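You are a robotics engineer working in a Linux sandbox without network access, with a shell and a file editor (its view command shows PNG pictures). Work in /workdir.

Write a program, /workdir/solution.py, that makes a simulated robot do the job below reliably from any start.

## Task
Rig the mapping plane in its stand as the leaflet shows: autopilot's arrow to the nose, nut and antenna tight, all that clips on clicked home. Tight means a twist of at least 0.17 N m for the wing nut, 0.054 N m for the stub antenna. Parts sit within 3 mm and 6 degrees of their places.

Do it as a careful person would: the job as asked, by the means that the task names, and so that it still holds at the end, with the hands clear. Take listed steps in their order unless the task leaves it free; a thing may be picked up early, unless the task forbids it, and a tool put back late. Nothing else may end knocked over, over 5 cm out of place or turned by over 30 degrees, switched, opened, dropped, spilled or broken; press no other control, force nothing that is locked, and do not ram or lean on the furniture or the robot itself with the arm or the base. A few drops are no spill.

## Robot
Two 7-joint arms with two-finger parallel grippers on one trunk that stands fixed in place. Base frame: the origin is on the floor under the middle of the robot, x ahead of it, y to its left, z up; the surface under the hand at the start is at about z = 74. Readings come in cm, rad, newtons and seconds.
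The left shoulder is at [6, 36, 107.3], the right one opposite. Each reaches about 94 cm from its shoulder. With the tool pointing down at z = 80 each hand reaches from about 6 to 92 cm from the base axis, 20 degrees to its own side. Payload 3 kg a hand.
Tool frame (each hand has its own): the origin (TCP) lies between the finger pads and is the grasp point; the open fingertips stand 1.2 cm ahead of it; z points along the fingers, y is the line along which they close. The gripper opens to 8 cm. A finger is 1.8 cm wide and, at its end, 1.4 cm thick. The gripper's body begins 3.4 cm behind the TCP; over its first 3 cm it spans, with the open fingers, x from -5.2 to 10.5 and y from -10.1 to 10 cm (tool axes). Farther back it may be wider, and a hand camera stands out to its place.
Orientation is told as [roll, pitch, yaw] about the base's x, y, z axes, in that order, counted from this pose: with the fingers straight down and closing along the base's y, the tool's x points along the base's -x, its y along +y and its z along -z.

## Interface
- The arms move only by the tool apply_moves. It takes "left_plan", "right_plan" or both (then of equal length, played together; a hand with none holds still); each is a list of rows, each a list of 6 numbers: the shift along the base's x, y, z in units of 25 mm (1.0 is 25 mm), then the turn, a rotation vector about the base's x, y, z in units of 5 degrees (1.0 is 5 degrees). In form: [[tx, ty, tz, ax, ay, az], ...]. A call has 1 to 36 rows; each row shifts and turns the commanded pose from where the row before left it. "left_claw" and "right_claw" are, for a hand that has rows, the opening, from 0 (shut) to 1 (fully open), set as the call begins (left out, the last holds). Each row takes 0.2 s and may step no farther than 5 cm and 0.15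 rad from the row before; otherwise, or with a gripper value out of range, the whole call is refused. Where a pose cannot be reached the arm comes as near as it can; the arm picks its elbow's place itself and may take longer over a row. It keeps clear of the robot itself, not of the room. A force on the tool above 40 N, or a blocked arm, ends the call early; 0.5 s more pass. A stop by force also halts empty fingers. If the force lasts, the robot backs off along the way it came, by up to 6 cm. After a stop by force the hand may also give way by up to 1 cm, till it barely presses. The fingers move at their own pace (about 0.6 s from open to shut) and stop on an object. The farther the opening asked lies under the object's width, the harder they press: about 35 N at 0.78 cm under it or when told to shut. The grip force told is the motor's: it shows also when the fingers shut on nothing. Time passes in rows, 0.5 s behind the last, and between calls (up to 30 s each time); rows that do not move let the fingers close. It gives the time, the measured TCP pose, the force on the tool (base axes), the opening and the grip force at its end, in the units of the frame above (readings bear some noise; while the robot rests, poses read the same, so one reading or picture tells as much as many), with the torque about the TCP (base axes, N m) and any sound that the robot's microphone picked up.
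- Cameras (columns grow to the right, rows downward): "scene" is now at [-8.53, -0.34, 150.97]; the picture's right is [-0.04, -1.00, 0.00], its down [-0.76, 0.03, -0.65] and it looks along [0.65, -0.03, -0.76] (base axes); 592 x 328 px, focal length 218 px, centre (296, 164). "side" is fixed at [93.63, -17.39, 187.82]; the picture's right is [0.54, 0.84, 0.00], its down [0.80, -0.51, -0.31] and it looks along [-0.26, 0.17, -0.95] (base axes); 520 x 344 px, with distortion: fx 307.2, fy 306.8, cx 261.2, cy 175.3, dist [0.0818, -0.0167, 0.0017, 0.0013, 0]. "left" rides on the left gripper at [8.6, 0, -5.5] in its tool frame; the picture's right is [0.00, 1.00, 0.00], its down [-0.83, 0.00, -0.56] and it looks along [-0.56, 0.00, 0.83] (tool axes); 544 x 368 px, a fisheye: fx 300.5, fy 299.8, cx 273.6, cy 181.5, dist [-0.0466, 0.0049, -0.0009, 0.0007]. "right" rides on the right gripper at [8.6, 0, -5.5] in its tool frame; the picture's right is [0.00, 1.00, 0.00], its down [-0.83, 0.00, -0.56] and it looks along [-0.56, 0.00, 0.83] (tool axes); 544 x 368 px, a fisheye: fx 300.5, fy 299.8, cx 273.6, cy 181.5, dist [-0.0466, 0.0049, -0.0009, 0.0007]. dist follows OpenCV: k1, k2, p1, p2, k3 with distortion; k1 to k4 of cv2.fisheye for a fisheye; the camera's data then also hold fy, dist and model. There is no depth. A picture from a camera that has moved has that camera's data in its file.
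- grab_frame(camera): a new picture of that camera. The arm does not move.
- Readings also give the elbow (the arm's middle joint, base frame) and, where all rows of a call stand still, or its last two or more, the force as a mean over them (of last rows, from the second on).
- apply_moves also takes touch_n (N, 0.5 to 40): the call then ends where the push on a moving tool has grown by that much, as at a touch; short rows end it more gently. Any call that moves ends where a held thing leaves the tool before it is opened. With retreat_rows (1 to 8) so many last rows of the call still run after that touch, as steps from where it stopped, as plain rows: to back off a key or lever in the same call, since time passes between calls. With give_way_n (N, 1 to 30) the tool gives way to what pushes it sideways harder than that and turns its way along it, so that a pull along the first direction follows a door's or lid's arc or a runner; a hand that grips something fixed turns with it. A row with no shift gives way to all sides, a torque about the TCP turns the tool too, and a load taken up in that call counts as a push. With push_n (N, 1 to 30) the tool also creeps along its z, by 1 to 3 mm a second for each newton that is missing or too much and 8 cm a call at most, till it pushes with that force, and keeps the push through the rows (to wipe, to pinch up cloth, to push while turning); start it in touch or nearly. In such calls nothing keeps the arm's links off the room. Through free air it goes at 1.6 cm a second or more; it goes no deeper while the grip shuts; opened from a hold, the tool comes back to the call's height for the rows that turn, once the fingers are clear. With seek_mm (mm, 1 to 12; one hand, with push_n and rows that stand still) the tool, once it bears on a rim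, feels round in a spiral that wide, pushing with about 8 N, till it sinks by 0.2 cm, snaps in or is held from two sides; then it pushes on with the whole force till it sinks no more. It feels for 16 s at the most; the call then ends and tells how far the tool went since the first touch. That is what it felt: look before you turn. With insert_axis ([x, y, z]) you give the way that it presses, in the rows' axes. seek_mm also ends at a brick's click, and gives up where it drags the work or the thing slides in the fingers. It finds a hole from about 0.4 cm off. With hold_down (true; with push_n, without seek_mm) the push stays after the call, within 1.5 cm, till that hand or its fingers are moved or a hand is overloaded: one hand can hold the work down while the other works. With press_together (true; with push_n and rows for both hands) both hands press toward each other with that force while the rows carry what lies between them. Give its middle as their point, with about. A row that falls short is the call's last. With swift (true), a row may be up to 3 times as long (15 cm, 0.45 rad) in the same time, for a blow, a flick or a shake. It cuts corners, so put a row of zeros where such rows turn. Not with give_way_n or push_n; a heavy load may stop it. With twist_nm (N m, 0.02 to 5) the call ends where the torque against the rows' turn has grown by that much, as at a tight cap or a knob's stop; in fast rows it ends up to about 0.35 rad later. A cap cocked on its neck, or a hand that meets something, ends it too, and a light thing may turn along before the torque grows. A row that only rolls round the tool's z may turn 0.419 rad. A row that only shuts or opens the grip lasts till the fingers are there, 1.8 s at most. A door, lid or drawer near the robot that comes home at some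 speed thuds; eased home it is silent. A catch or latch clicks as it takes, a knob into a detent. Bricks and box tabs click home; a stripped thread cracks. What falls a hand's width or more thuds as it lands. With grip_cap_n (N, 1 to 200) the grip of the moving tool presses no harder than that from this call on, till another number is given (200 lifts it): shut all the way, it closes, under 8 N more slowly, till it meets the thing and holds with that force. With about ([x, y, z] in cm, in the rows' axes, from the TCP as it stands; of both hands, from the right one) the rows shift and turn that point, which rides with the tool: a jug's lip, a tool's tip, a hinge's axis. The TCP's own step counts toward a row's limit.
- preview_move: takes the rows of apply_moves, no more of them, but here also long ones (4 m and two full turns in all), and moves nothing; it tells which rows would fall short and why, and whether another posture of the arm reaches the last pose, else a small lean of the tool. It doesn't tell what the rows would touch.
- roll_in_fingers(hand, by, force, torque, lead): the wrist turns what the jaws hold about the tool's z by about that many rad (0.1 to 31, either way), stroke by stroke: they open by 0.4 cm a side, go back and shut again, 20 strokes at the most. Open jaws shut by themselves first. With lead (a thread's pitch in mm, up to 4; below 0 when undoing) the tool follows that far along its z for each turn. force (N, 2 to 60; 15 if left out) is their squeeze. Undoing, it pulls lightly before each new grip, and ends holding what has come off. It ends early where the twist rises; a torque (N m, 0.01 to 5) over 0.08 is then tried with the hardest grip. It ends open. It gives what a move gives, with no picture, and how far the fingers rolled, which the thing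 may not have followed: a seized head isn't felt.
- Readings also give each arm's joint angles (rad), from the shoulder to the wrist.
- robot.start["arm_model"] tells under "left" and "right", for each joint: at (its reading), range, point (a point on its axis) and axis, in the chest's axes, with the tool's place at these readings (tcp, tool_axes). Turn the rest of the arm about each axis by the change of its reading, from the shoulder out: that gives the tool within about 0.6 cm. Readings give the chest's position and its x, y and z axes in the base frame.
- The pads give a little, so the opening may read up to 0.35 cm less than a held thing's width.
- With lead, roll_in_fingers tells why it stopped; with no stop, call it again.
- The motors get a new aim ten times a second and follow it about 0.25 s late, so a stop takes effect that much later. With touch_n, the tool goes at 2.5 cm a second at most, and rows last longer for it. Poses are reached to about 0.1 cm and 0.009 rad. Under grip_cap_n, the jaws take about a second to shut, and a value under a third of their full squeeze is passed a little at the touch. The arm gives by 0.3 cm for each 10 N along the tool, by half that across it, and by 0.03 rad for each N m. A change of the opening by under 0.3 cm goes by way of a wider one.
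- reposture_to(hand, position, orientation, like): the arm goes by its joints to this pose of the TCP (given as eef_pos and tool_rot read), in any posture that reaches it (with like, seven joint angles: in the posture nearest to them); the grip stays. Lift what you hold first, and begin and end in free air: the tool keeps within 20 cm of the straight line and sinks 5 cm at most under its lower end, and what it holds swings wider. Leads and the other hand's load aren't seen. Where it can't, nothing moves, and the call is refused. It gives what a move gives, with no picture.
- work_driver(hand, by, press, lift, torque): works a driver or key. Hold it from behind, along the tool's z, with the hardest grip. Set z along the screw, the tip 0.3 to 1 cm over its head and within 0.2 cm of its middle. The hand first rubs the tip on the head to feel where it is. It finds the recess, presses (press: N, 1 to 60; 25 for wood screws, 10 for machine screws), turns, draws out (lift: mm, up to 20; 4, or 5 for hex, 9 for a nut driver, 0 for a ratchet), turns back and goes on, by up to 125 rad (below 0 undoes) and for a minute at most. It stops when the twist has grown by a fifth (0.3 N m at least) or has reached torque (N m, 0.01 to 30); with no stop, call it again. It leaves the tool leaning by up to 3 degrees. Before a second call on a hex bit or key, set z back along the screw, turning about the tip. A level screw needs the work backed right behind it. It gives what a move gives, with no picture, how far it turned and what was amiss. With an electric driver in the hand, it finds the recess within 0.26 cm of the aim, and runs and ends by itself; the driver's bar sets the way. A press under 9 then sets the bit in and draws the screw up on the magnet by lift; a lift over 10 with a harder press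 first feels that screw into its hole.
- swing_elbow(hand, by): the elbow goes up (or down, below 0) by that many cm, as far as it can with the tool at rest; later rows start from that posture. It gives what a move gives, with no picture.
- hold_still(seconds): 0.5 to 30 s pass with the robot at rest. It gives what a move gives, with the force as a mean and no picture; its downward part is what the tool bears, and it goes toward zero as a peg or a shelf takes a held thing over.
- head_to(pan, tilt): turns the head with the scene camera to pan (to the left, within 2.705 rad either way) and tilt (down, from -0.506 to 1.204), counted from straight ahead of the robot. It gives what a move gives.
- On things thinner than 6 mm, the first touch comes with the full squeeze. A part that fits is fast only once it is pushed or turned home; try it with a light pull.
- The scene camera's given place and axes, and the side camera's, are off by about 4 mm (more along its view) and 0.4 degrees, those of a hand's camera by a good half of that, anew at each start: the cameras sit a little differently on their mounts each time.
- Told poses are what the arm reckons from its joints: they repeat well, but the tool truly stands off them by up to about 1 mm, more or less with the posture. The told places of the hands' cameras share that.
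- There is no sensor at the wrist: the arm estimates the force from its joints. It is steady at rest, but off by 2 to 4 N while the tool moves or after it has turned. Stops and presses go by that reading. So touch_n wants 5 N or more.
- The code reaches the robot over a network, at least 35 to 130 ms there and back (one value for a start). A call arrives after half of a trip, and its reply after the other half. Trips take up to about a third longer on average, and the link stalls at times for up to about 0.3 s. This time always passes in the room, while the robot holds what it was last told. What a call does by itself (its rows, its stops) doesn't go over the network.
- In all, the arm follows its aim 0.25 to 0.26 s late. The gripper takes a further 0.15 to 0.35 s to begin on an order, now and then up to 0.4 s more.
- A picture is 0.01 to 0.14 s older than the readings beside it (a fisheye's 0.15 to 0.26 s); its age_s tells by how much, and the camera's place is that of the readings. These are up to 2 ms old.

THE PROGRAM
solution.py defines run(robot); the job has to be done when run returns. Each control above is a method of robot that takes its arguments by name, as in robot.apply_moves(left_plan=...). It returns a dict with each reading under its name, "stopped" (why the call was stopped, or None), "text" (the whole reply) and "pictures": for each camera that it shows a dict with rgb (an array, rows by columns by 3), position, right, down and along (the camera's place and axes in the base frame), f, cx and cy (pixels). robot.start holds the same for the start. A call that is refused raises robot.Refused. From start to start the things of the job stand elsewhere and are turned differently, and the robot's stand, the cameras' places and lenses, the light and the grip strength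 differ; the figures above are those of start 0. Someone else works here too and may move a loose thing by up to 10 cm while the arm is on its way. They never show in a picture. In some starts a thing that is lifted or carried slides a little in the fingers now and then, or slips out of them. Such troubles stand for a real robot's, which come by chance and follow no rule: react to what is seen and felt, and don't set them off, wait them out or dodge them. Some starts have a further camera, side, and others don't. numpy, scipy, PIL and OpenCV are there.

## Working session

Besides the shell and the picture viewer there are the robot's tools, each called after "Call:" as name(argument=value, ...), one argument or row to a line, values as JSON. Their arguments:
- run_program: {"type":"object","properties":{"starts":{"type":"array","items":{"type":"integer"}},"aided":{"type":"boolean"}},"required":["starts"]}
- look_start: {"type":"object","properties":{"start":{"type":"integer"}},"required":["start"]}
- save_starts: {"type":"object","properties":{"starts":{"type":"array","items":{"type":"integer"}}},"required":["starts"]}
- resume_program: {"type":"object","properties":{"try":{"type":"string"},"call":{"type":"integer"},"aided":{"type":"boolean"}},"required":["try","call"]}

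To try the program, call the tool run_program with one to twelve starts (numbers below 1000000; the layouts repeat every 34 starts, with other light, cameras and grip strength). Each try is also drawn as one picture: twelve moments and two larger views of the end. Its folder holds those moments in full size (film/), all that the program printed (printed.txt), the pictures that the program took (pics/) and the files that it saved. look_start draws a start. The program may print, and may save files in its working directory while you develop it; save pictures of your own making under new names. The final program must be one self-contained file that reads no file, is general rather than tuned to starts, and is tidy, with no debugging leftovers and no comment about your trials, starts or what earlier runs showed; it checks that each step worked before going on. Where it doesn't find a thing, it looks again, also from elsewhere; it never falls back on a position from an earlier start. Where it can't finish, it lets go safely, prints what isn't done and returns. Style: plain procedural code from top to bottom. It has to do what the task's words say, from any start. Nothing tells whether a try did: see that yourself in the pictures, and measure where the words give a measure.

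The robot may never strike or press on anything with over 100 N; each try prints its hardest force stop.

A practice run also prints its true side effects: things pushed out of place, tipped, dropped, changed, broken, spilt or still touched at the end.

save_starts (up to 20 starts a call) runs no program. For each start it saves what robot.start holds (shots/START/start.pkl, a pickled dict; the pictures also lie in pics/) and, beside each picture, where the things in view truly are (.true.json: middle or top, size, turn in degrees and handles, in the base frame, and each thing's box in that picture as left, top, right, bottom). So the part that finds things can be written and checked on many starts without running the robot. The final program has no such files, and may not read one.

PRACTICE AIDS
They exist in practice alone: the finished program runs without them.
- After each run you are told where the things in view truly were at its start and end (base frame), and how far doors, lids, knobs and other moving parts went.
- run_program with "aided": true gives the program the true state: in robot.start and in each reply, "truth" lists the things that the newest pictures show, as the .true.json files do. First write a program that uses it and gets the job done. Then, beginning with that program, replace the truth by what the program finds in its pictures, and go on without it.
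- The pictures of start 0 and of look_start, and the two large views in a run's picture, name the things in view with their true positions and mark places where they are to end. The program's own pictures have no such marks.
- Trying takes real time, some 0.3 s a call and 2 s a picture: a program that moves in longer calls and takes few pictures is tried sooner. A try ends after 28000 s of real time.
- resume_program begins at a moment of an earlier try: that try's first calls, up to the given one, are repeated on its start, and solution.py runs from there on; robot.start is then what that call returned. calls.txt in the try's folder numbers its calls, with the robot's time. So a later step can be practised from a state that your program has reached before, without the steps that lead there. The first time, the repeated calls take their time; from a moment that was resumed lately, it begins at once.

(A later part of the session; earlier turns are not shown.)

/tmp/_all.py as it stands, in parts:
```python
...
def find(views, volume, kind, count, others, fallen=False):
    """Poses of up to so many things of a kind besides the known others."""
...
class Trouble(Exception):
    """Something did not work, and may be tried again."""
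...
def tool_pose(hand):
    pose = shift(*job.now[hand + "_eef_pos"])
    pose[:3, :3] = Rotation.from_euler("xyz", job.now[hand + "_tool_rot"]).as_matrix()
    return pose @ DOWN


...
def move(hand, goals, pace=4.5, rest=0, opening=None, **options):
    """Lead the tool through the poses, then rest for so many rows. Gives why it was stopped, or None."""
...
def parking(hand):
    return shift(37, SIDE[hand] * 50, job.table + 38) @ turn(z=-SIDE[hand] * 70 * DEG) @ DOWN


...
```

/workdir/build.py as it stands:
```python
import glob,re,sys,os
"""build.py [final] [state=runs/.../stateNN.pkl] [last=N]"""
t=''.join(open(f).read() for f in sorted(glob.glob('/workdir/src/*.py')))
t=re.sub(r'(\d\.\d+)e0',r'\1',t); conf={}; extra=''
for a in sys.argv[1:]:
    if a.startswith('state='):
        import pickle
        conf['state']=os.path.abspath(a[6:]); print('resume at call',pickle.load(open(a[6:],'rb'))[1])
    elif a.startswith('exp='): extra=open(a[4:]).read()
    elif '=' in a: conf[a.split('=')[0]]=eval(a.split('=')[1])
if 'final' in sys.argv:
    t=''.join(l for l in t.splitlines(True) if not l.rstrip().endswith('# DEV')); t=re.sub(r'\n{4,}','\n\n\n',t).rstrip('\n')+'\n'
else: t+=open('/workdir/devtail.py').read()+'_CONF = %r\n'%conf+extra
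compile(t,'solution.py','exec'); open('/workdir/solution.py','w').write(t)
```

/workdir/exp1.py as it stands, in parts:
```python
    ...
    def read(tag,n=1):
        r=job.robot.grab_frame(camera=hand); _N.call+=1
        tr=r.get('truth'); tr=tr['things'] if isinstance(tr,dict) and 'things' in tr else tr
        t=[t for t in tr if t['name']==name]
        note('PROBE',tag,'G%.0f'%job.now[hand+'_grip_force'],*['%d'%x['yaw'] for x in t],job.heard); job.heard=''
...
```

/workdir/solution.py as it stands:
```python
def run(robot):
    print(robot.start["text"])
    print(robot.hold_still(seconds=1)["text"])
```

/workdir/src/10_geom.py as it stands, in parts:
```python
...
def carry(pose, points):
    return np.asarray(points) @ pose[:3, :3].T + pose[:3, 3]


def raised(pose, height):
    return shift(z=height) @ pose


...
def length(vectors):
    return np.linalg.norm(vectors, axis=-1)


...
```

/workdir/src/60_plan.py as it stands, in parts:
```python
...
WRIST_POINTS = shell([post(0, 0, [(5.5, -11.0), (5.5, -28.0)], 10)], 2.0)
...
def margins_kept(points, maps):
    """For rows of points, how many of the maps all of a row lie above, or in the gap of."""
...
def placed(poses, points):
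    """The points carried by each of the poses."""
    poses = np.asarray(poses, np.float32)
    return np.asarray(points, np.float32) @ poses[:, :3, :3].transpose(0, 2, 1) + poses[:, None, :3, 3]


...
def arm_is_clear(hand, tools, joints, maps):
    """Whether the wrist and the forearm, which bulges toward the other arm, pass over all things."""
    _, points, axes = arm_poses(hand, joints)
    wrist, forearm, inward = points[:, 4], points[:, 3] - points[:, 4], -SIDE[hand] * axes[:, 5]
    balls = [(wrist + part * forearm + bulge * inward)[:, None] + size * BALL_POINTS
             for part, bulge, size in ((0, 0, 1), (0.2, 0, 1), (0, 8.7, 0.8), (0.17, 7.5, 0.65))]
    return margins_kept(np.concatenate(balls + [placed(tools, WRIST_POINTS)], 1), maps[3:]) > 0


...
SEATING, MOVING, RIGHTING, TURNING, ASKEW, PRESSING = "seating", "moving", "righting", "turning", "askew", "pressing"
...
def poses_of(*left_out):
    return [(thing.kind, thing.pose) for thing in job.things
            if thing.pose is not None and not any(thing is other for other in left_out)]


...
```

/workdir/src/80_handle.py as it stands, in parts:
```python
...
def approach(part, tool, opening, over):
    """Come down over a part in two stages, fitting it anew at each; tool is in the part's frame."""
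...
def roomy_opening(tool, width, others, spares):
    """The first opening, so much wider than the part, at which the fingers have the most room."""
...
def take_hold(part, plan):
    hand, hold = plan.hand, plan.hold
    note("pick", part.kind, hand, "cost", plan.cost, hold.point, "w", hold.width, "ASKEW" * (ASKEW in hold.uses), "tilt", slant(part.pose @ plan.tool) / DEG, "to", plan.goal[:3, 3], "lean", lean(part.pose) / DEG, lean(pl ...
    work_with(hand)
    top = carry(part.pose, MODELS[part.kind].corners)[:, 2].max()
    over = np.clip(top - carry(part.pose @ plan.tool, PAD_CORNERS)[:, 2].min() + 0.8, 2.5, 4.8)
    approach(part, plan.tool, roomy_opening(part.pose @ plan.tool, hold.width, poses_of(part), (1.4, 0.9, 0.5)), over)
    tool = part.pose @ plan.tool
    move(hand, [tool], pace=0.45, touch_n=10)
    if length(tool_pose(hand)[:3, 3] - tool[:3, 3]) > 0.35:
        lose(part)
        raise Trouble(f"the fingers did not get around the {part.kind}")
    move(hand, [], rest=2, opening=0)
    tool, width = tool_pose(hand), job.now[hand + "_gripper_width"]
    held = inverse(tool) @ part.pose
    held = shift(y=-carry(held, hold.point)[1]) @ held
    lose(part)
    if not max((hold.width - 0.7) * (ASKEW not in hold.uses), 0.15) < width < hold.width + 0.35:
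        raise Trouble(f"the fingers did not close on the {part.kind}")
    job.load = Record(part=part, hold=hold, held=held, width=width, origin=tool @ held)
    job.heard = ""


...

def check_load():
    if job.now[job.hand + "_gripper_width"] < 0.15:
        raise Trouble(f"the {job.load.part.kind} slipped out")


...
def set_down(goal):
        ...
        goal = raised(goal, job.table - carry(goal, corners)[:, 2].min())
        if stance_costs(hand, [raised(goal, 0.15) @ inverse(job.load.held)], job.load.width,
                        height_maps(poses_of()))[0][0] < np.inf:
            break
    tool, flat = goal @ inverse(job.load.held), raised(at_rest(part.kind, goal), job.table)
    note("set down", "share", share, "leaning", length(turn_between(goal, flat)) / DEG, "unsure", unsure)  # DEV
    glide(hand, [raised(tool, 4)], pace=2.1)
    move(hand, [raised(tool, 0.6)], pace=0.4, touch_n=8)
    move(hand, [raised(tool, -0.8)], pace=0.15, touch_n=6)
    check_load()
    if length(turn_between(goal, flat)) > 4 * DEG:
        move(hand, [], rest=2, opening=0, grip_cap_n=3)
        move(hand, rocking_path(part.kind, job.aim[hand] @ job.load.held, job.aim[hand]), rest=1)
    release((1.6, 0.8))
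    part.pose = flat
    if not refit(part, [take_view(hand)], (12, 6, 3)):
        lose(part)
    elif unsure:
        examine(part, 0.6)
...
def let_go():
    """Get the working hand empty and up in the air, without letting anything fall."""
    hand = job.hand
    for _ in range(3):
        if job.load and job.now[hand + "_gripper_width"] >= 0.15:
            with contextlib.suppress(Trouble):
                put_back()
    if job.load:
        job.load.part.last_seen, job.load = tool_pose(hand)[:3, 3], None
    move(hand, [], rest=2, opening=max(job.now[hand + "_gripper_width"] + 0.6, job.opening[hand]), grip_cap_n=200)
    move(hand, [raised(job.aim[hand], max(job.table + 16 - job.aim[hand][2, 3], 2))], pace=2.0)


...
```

```bash
cd /workdir && cat > t21.py <<'E'
import glob,re,numpy as np
rows=[]
for f in sorted(glob.glob('runs/0[12]*_start*/log.txt')):
    L=open(f).read().splitlines(); kind=None
    for i,l in enumerate(L):
        if l.startswith('pick '): kind=l
        m=re.match(r'\s+#(\d+) \S+ [lr] 2 claw=0.0 \[.*?\] F \[(.*?)\] w (\S+) G(\d+)(.*)',l)
        if m and kind:
            F=np.array(m[2].split(),float)
            nxt=next((x for x in L[i+1:i+3] if x.strip().startswith('#')),'')
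            rows.append((np.linalg.norm(F),f[5:-8],m[1],F,m[3],m[4],m[5][:40],kind[:14],'ASKEW' in kind,nxt[nxt.find(' F '):][:90])); kind=None
rows.sort(key=lambda r:-r[0])
for r in rows[:25]: print('%.1f'%r[0],*r[1:])
print(len(rows),np.percentile([r[0] for r in rows],[50,90,99]))
g=sorted(rows,key=lambda r:int(r[5]))
for r in g[:8]: print('%.1f'%r[0],*r[1:])
E
python t21.py | cut -c1-220
```

```text
10.7 013_start36 103 [-1.6 -4.3  9.7] 2.44 42  pick servo rig True  F [-1.5 -0.9 -0.7] w 2.52 G0
9.8 017_start0 806 [-4.1  1.3  8.8] 1.09 35  pick antenna l False  F [-1.4 -1.9 -1.4] w 1.09 G35
7.1 013_start49 25 [-1.5  1.2  6.8] 3.21 20  pick battery l True  F [2.2 -0.8 -1.8] w 3.21 G20
6.9 027_start7 84 [-5.7  1.   3.7] 0.00 22  pick tailplane False 
6.3 029_start5 483 [ 1.3 -2.   5.8] 2.26 24  pick servo lef False  F [-0.6 -0.8 -0.3] w 2.26 G25
5.8 013_start49 143 [-5.7 -0.9 -0.6] 2.57 19  pick pod left  True  F [-3.3 -1.6 -4.9] w 2.57 G19
5.4 016_start67 440 [1.4 0.8 5.2] 2.21 43  pick servo rig False  F [0.9 0.8 -0.8] w 2.21 G43
5.1 017_start2 341 [ 0.8  4.7 -1.8] 3.94 33  pick winglet l False  F [0.7 3.7 -0.3] w 3.94 G33
5.0 016_start46 46 [-1.9 -1.2  4.5] 5.17 28  pick battery l False  F [-0.4 -1.5 -0.6] w 5.17 G28
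5.0 017_start32 642 [-1.4 -3.3  3.5] 1.12 44  pick antenna r False  F [-0.5 -1.2 0.3] w 1.12 G44
4.6 014_start50 169 [ 0.5 -2.4  3.9] 1.14 33  pick servo rig False  F [1.3 -0.6 1.1] w 1.14 G33
4.6 016_start43 160 [ 3.1 -1.5 -3. ] 2.18 37  pick green win False  F [2.5 -1.4 -3.1] w 2.18 G37
4.6 016_start43 145 [ 1.3 -0.8  4.3] 7.49 37  pick clamp lef False  F [1.9 -1.0 1.4] w 7.49 G36
4.5 017_start7 306 [ 0.1 -2.9  3.5] 2.29 31  pick pod left  False  F [-1.4 -0.8 -1.5] w 2.29 G31
4.4 022_start0 144 [-0.5  0.8  4.3] 0.45 36  pick winglet l False  F [1.0 3.8 -0.1] w 0.45 G35
4.4 027_start36 74 [ 0.6 -1.4  4.1] 0.00 32  pick tailplane False 
4.2 016_start60 523 [ 3.4 -2.4  0.7] 0.56 30  pick fin right False  F [2.5 0.2 1.1] w 0.56 G30
4.2 016_start42 132 [-0.3  2.1  3.6] 0.43 28  pick winglet r True  F [1.0 -0.8 -3.0] w 0.43 G28
4.2 013_start86 540 [1.4 1.8 3.5] 4.92 34  pick tailplane False  F [1.5 1.5 -0.6] w 4.92 G34
4.1 014_start119 393 [-0.1 -2.9 -2.9] 1.11 44  pick servo lef False  F [-0.3 -1.0 -1.9] w 1.11 G43
4.1 017_start0 312 [2.  1.9 3. ] 2.26 35  pick pod left  False  F [0.6 1.7 -1.3] w 2.26 G35
4.1 017_start3 450 [ 0.4 -0.5  4. ] 4.06 28  pick winglet r False  F [0.6 -0.6 -0.8] w 4.06 G28
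4.0 014_start62 149 [-3.4  0.   2.2] 3.13 20  pick gps right False  F [-2.3 -1.1 -1.2] w 3.13 G20
4.0 020_start54 224 [-3.9 -0.4 -0.9] 1.13 25  pick servo rig False  F [-1.8 -1.0 -0.6] w 1.13 G25
4.0 020_start120 420 [-0.2 -2.4  3.2] 2.27 40  pick pod left  False  F [-0.2 -2.0 2.0] w 2.27 G40
1932 [1.50996689 2.77470714 4.09409883]
2.6 027_start35 100 [1.  0.4 2.4] 2.47 0  | row 1 (right): the force on the tool  pick tailplane False 
5.8 013_start49 143 [-5.7 -0.9 -0.6] 2.57 19  pick pod left  True  F [-3.3 -1.6 -4.9] w 2.57 G19
3.0 013_start49 361 [-1.3  0.2 -2.7] 1.15 19  pick servo lef False  F [-1.3 1.0 -4.2] w 1.15 G20
3.0 014_start62 26 [2.6 0.9 1.2] 3.20 19  pick battery r False  F [1.0 -1.2 -0.8] w 3.20 G20
3.0 013_start49 516 [ 2.7 -0.3  1.2] 4.95 19  pick tailplane False  F [1.8 -0.9 -0.3] w 4.95 G20
1.0 013_start49 532 [-0.5 -0.5 -0.7] 4.97 19  pick tailplane False  F [0.8 -0.8 -1.7] w 4.97 G20
7.1 013_start49 25 [-1.5  1.2  6.8] 3.21 20  pick battery l True  F [2.2 -0.8 -1.8] w 3.21 G20
4.0 014_start62 149 [-3.4  0.   2.2] 3.13 20  pick gps right False  F [-2.3 -1.1 -1.2] w 3.13 G20
```

```bash
cd /workdir && cat ed.py | head -30; python - <<'E'
def rep(f,a,b):
    t=open('src/'+f).read(); assert t.count(a)==1,(f,a,t.count(a)); open('src/'+f,'w').write(t.replace(a,b))
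rep('60_plan.py','''    """Whether the wrist and the forearm, which bulges toward the other arm, pass over all things."""
''','''    """Whether the wrist and the forearm, which bulges inward, pass over all things and by the parked arm."""
''')
rep('60_plan.py','''    return margins_kept(np.concatenate(balls + [placed(tools, WRIST_POINTS)], 1), maps[3:]) > 0
''','''    other = HANDS[hand == "left"]
    parked = np.linspace(carry(job.arms[other].chest, job.arms[other].points[0]), parking(other)[:3, 3], 6)
    apart = length((wrist[:, None] - parked)[..., :2]).min(1) > 21
    return apart & (margins_kept(np.concatenate(balls + [placed(tools, WRIST_POINTS)], 1), maps[3:]) > 0)
''')
rep('80_handle.py','''    approach(part, plan.tool, roomy_opening(part.pose @ plan.tool, hold.width, poses_of(part), (1.4, 0.9, 0.5)), over)
''','''    opening = roomy_opening(part.pose @ plan.tool, hold.width, poses_of(part), (1.4, 0.9, 0.5))
    approach(part, plan.tool, opening, over)
''')
rep('80_handle.py','''    move(hand, [], rest=2, opening=0)
    tool, width''','''    jammed = move(hand, [], rest=2, opening=0) or length(job.now[hand + "_force"]) > 15
    tool, width''')
rep('80_handle.py','''    if not max((hold.width - 0.7) * (ASKEW not in hold.uses), 0.15) < width < hold.width + 0.35:
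''','''    if jammed or not max((hold.width - 0.7) * (ASKEW not in hold.uses), 0.15) < width < hold.width + 0.35:
        move(hand, [], rest=2, opening=opening)
''')
rep('80_handle.py','''def check_load():
    if job.now[job.hand + "_gripper_width"] < 0.15:
''','''def is_holding():
    return job.now[job.hand + "_gripper_width"] > 0.15 and job.now[job.hand + "_grip_force"] > 1.5


def check_load():
    if not is_holding():
''')
rep('80_handle.py','''        if job.load and job.now[hand + "_gripper_width"] >= 0.15:
''','''        if job.load and is_holding():
''')
rep('80_handle.py','''    move(hand, [raised(tool, -0.8)], pace=0.15, touch_n=6)
    check_load()
''','''    touched = move(hand, [raised(tool, -0.8)], pace=0.15, touch_n=6)
    check_load()
    if not touched and (tool_pose(hand) - tool)[2, 3] > 0.3:
        raise Trouble(f"the arm does not get the {part.kind} down to the table")
''')
E
grep -n "def length" -A3 src/10_geom.py; grep -h -E "grip_cap_n=(30|3) " runs/02[2-9]_start*/log.txt | sed 's/.*grip_cap_n=\([0-9]*\).* w \(.*\)/\1 \2/' | sort | uniq -c | sort -k2,2n -k4 | awk '{print $2,$4}' | sort | uniq -c
```

```text
"""rep(file, name, text): replace a top-level function; sub(file, old, new): replace a unique string"""
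import glob,re
def path(f): return glob.glob(f'/workdir/src/{f}*.py')[0]
def rep(new):
    new=new.strip('\n'); fn=re.match(r'def (\w+)',new).group(1)
    for p in sorted(glob.glob('/workdir/src/*.py')):
        t=open(p).read(); m=re.search(r'^def '+fn+r'\(',t,re.M)
        if m:
            b=t.find('\n\n\n',m.start()); b=len(t.rstrip('\n')) if b<0 else b
            open(p,'w').write(t[:m.start()]+new+t[b:]); return
    raise KeyError(fn)
def drop(fn):
    for p in sorted(glob.glob('/workdir/src/*.py')):
        t=open(p).read(); m=re.search(r'^def '+fn+r'\(',t,re.M)
        if m:
            b=t.find('\n\n\n',m.start())
            open(p,'w').write(t[:m.start()]+t[b+3:] if b>=0 else t[:m.start()].rstrip('\n')+'\n'); return
    raise KeyError(fn)
def sub(old,new,n=1):
    hits=[p for p in sorted(glob.glob('/workdir/src/*.py')) if old in open(p).read()]
    assert sum(open(p).read().count(old) for p in hits)==n or (n==0 and hits),(old,hits,sum(open(p).read().count(old) for p in hits))
    for p in hits:
        t=open(p).read(); open(p,'w').write(t.replace(old,new))
63:def length(vectors):
64-    return np.linalg.norm(vectors, axis=-1)
65-
66-
      1 3 G3
      6 3 G4
      4 3 G5
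      2 3 G6
      1 30 G25
      2 30 G26
      3 30 G27
      3 30 G28
      1 30 G31
      2 30 G32
      1 30 G33
```

```bash
cd /workdir && grep -h -B1 "passed its limit" runs/0[12]*_start*/log.txt | grep "^  #" | cut -c1-130 | head -60
```

```text
  #588 1223s r 10 touch_n=6 [64.38 -29.83 77.11] F [-0.2 -0.3 0.5] w 0.00 G20 | row 9 (right): touch
  #589 1227s r 26 push_n=7 [66.23 -34.28 77.11] F [-0.7 -1.3 2.3] w 0.00 G21 | row 16 (right): the force on the tool passed its li
  #434 875s r 10 touch_n=6 [40.20 -43.45 76.16] F [-0.7 -0.6 -0.4] w 0.00 G34 | row 9 (right): touch
  #435 876s r 6 push_n=7 [40.92 -43.70 76.23] F [-1.1 0.4 0.0] w 0.68 G0 | row 4 (right): the force on the tool passed its limit a
  #761 1569s r 10 touch_n=6 [55.61 -42.79 76.22] F [-0.6 -1.0 -0.4] w 0.00 G33 | row 10 (right): touch
  #762 1570s r 6 push_n=7 [54.82 -43.01 76.11] F [-0.8 -1.6 -0.3] w 1.40 G0 | row 5 (right): the force on the tool passed its limi
  #315 656s r 10 touch_n=6 [68.60 -33.98 76.41] F [0.0 0.1 -0.3] w 0.00 G34 | row 6 (right): touch
  #316 657s r 6 push_n=7 [69.20 -34.01 76.41] F [0.6 0.9 -1.0] w 1.36 G4 | row 4 (right): the force on the tool passed its limit a
  #448 939s r 10 touch_n=6 [81.66 -26.47 77.03] F [-0.5 0.3 0.3] w 0.00 G33 | row 10 (right): touch
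  #449 940s r 26 push_n=7 [82.12 -27.42 77.06] F [0.1 -0.1 -0.9] w 0.59 G0 | row 5 (right): the force on the tool passed its limit
  #437 902s r 10 touch_n=6 [71.41 -24.63 76.41] F [-0.3 0.4 0.7] w 0.00 G22 | row 6 (right): touch
  #438 905s r 19 push_n=7 [74.21 -27.57 76.38] F [-0.6 -1.5 0.8] w 1.39 G0 | row 14 (right): the force on the tool passed its limi
  #86 141s l 10 touch_n=6 [60.33 17.11 78.48] F [-0.7 -0.2 0.9] w 0.00 G31 | row 7 (left): touch
  #87 143s l 12 push_n=7 [61.78 17.59 78.47] F [-0.4 -0.9 0.1] w 1.40 G0 | row 6 (left): the force on the tool passed its limit at
  #620 1273s l 10 touch_n=6 [45.95 7.14 76.43] F [-0.2 -0.5 -0.5] w 0.00 G18 | row 9 (left): touch
  #621 1275s l 12 push_n=7 [46.49 8.47 76.48] F [0.7 -2.2 -1.7] w 0.02 G0 | row 7 (left): the force on the tool passed its limit a
  #176 304s l 15 touch_n=6 [67.37 33.97 76.65] F [-1.6 1.3 -1.8] w 0.00 G27 | row 7 (left): touch
  #177 306s l 6 push_n=7 [68.09 34.25 76.64] F [-1.8 1.2 0.3] w 1.40 G0 | row 5 (left): the force on the tool passed its limit at 
  #268 520s r 15 touch_n=6 [72.84 -12.61 76.57] F [-0.3 0.3 -0.2] w 0.00 G21 | row 10 (right): touch
  #269 521s r 5 push_n=7 [73.61 -13.04 76.81] F [-0.6 -0.1 -0.2] w 0.87 G0 | row 5 (right): the force on the tool passed its limit
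  #68 106s l 5 push_n=7 [59.16 -18.95 79.15] F [3.9 4.1 6.8] w 0.00 G25
  #69 107s l 6 push_n=7 [58.80 -19.19 78.87] F [-0.3 0.7 0.9] w 0.00 G0 | row 3 (left): the force on the tool passed its limit at 
  #99 198s r 6 touch_n=10 [79.73 -37.94 75.55] F [-1.2 1.3 3.9] w 4.89 G0
  #100 200s r 2 claw=0.0 [79.73 -37.98 75.54] F [1.0 0.4 2.4] w 2.47 G0 | row 1 (right): the force on the tool passed its limit at
  #230 450s l 15 touch_n=6 [44.95 -17.00 79.04] F [-0.6 -0.4 0.6] w 0.00 G19 | row 8 (left): touch
  #231 452s l 6 push_n=7 [43.44 -16.98 79.08] F [-1.1 -1.3 0.8] w 0.00 G19 | row 6 (left): the force on the tool passed its limit 
  #232 456s l 16 touch_n=12 [35.96 -16.99 79.48] F [1.3 0.9 0.8] w 0.00 G0
  #539 1120s r 6 push_n=7 [66.44 -18.84 76.05] F [-1.7 4.0 8.1] w 0.00 G18
  #540 1122s r 6 push_n=7 [66.85 -20.20 76.06] F [0.9 -0.2 -0.5] w 0.00 G1 | row 6 (right): the force on the tool passed its limit
  #541 1125s r 13 touch_n=12 [69.11 -25.58 76.47] F [0.0 0.3 0.1] w 0.00 G0
  #320 623s r 15 touch_n=6 [69.84 -10.40 77.27] F [0.4 0.0 0.2] w 0.00 G24 | row 14 (right): touch
  #321 624s r 4 push_n=7 [71.01 -10.97 77.25] F [1.3 -0.1 3.1] w 1.42 G0 | row 4 (right): the force on the tool passed its limit a
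  #322 626s r 9 touch_n=12 [73.47 -11.87 78.28] F [-1.5 -0.8 -0.4] w 0.00 G0
```

```bash
cd /workdir && cp simA.txt simA0.txt && cp simB.txt simB0.txt && (timeout 570 python sim.py 18 17 20 27 0 1 2 3 4 5 6 7 8 9 10 > simA.txt 2>&1 & timeout 570 python sim.py 11 12 13 14 15 16 19 21 22 23 24 25 26 28 29 30 31 32 33 > simB.txt 2>&1; wait); diff <(cat simA0.txt simB0.txt | sed 's/ [0-9]*s$//' | sort -n) <(cat simA.txt simB.txt| sed 's/ [0-9]*s$//' | sort -n)
```

```text
(no output)
```

```bash
cd /workdir && wc -l simA.txt simB.txt && grep -c FAIL simA.txt simB.txt; python build.py final && awk 'length>120' solution.py | wc -l && grep -c -E "DEV|note\(|DEBUG" solution.py; cp solution.py final_034.py
```

```text
  15 simA.txt
  19 simB.txt
  34 total
simA.txt:0
simB.txt:0
0
0
```

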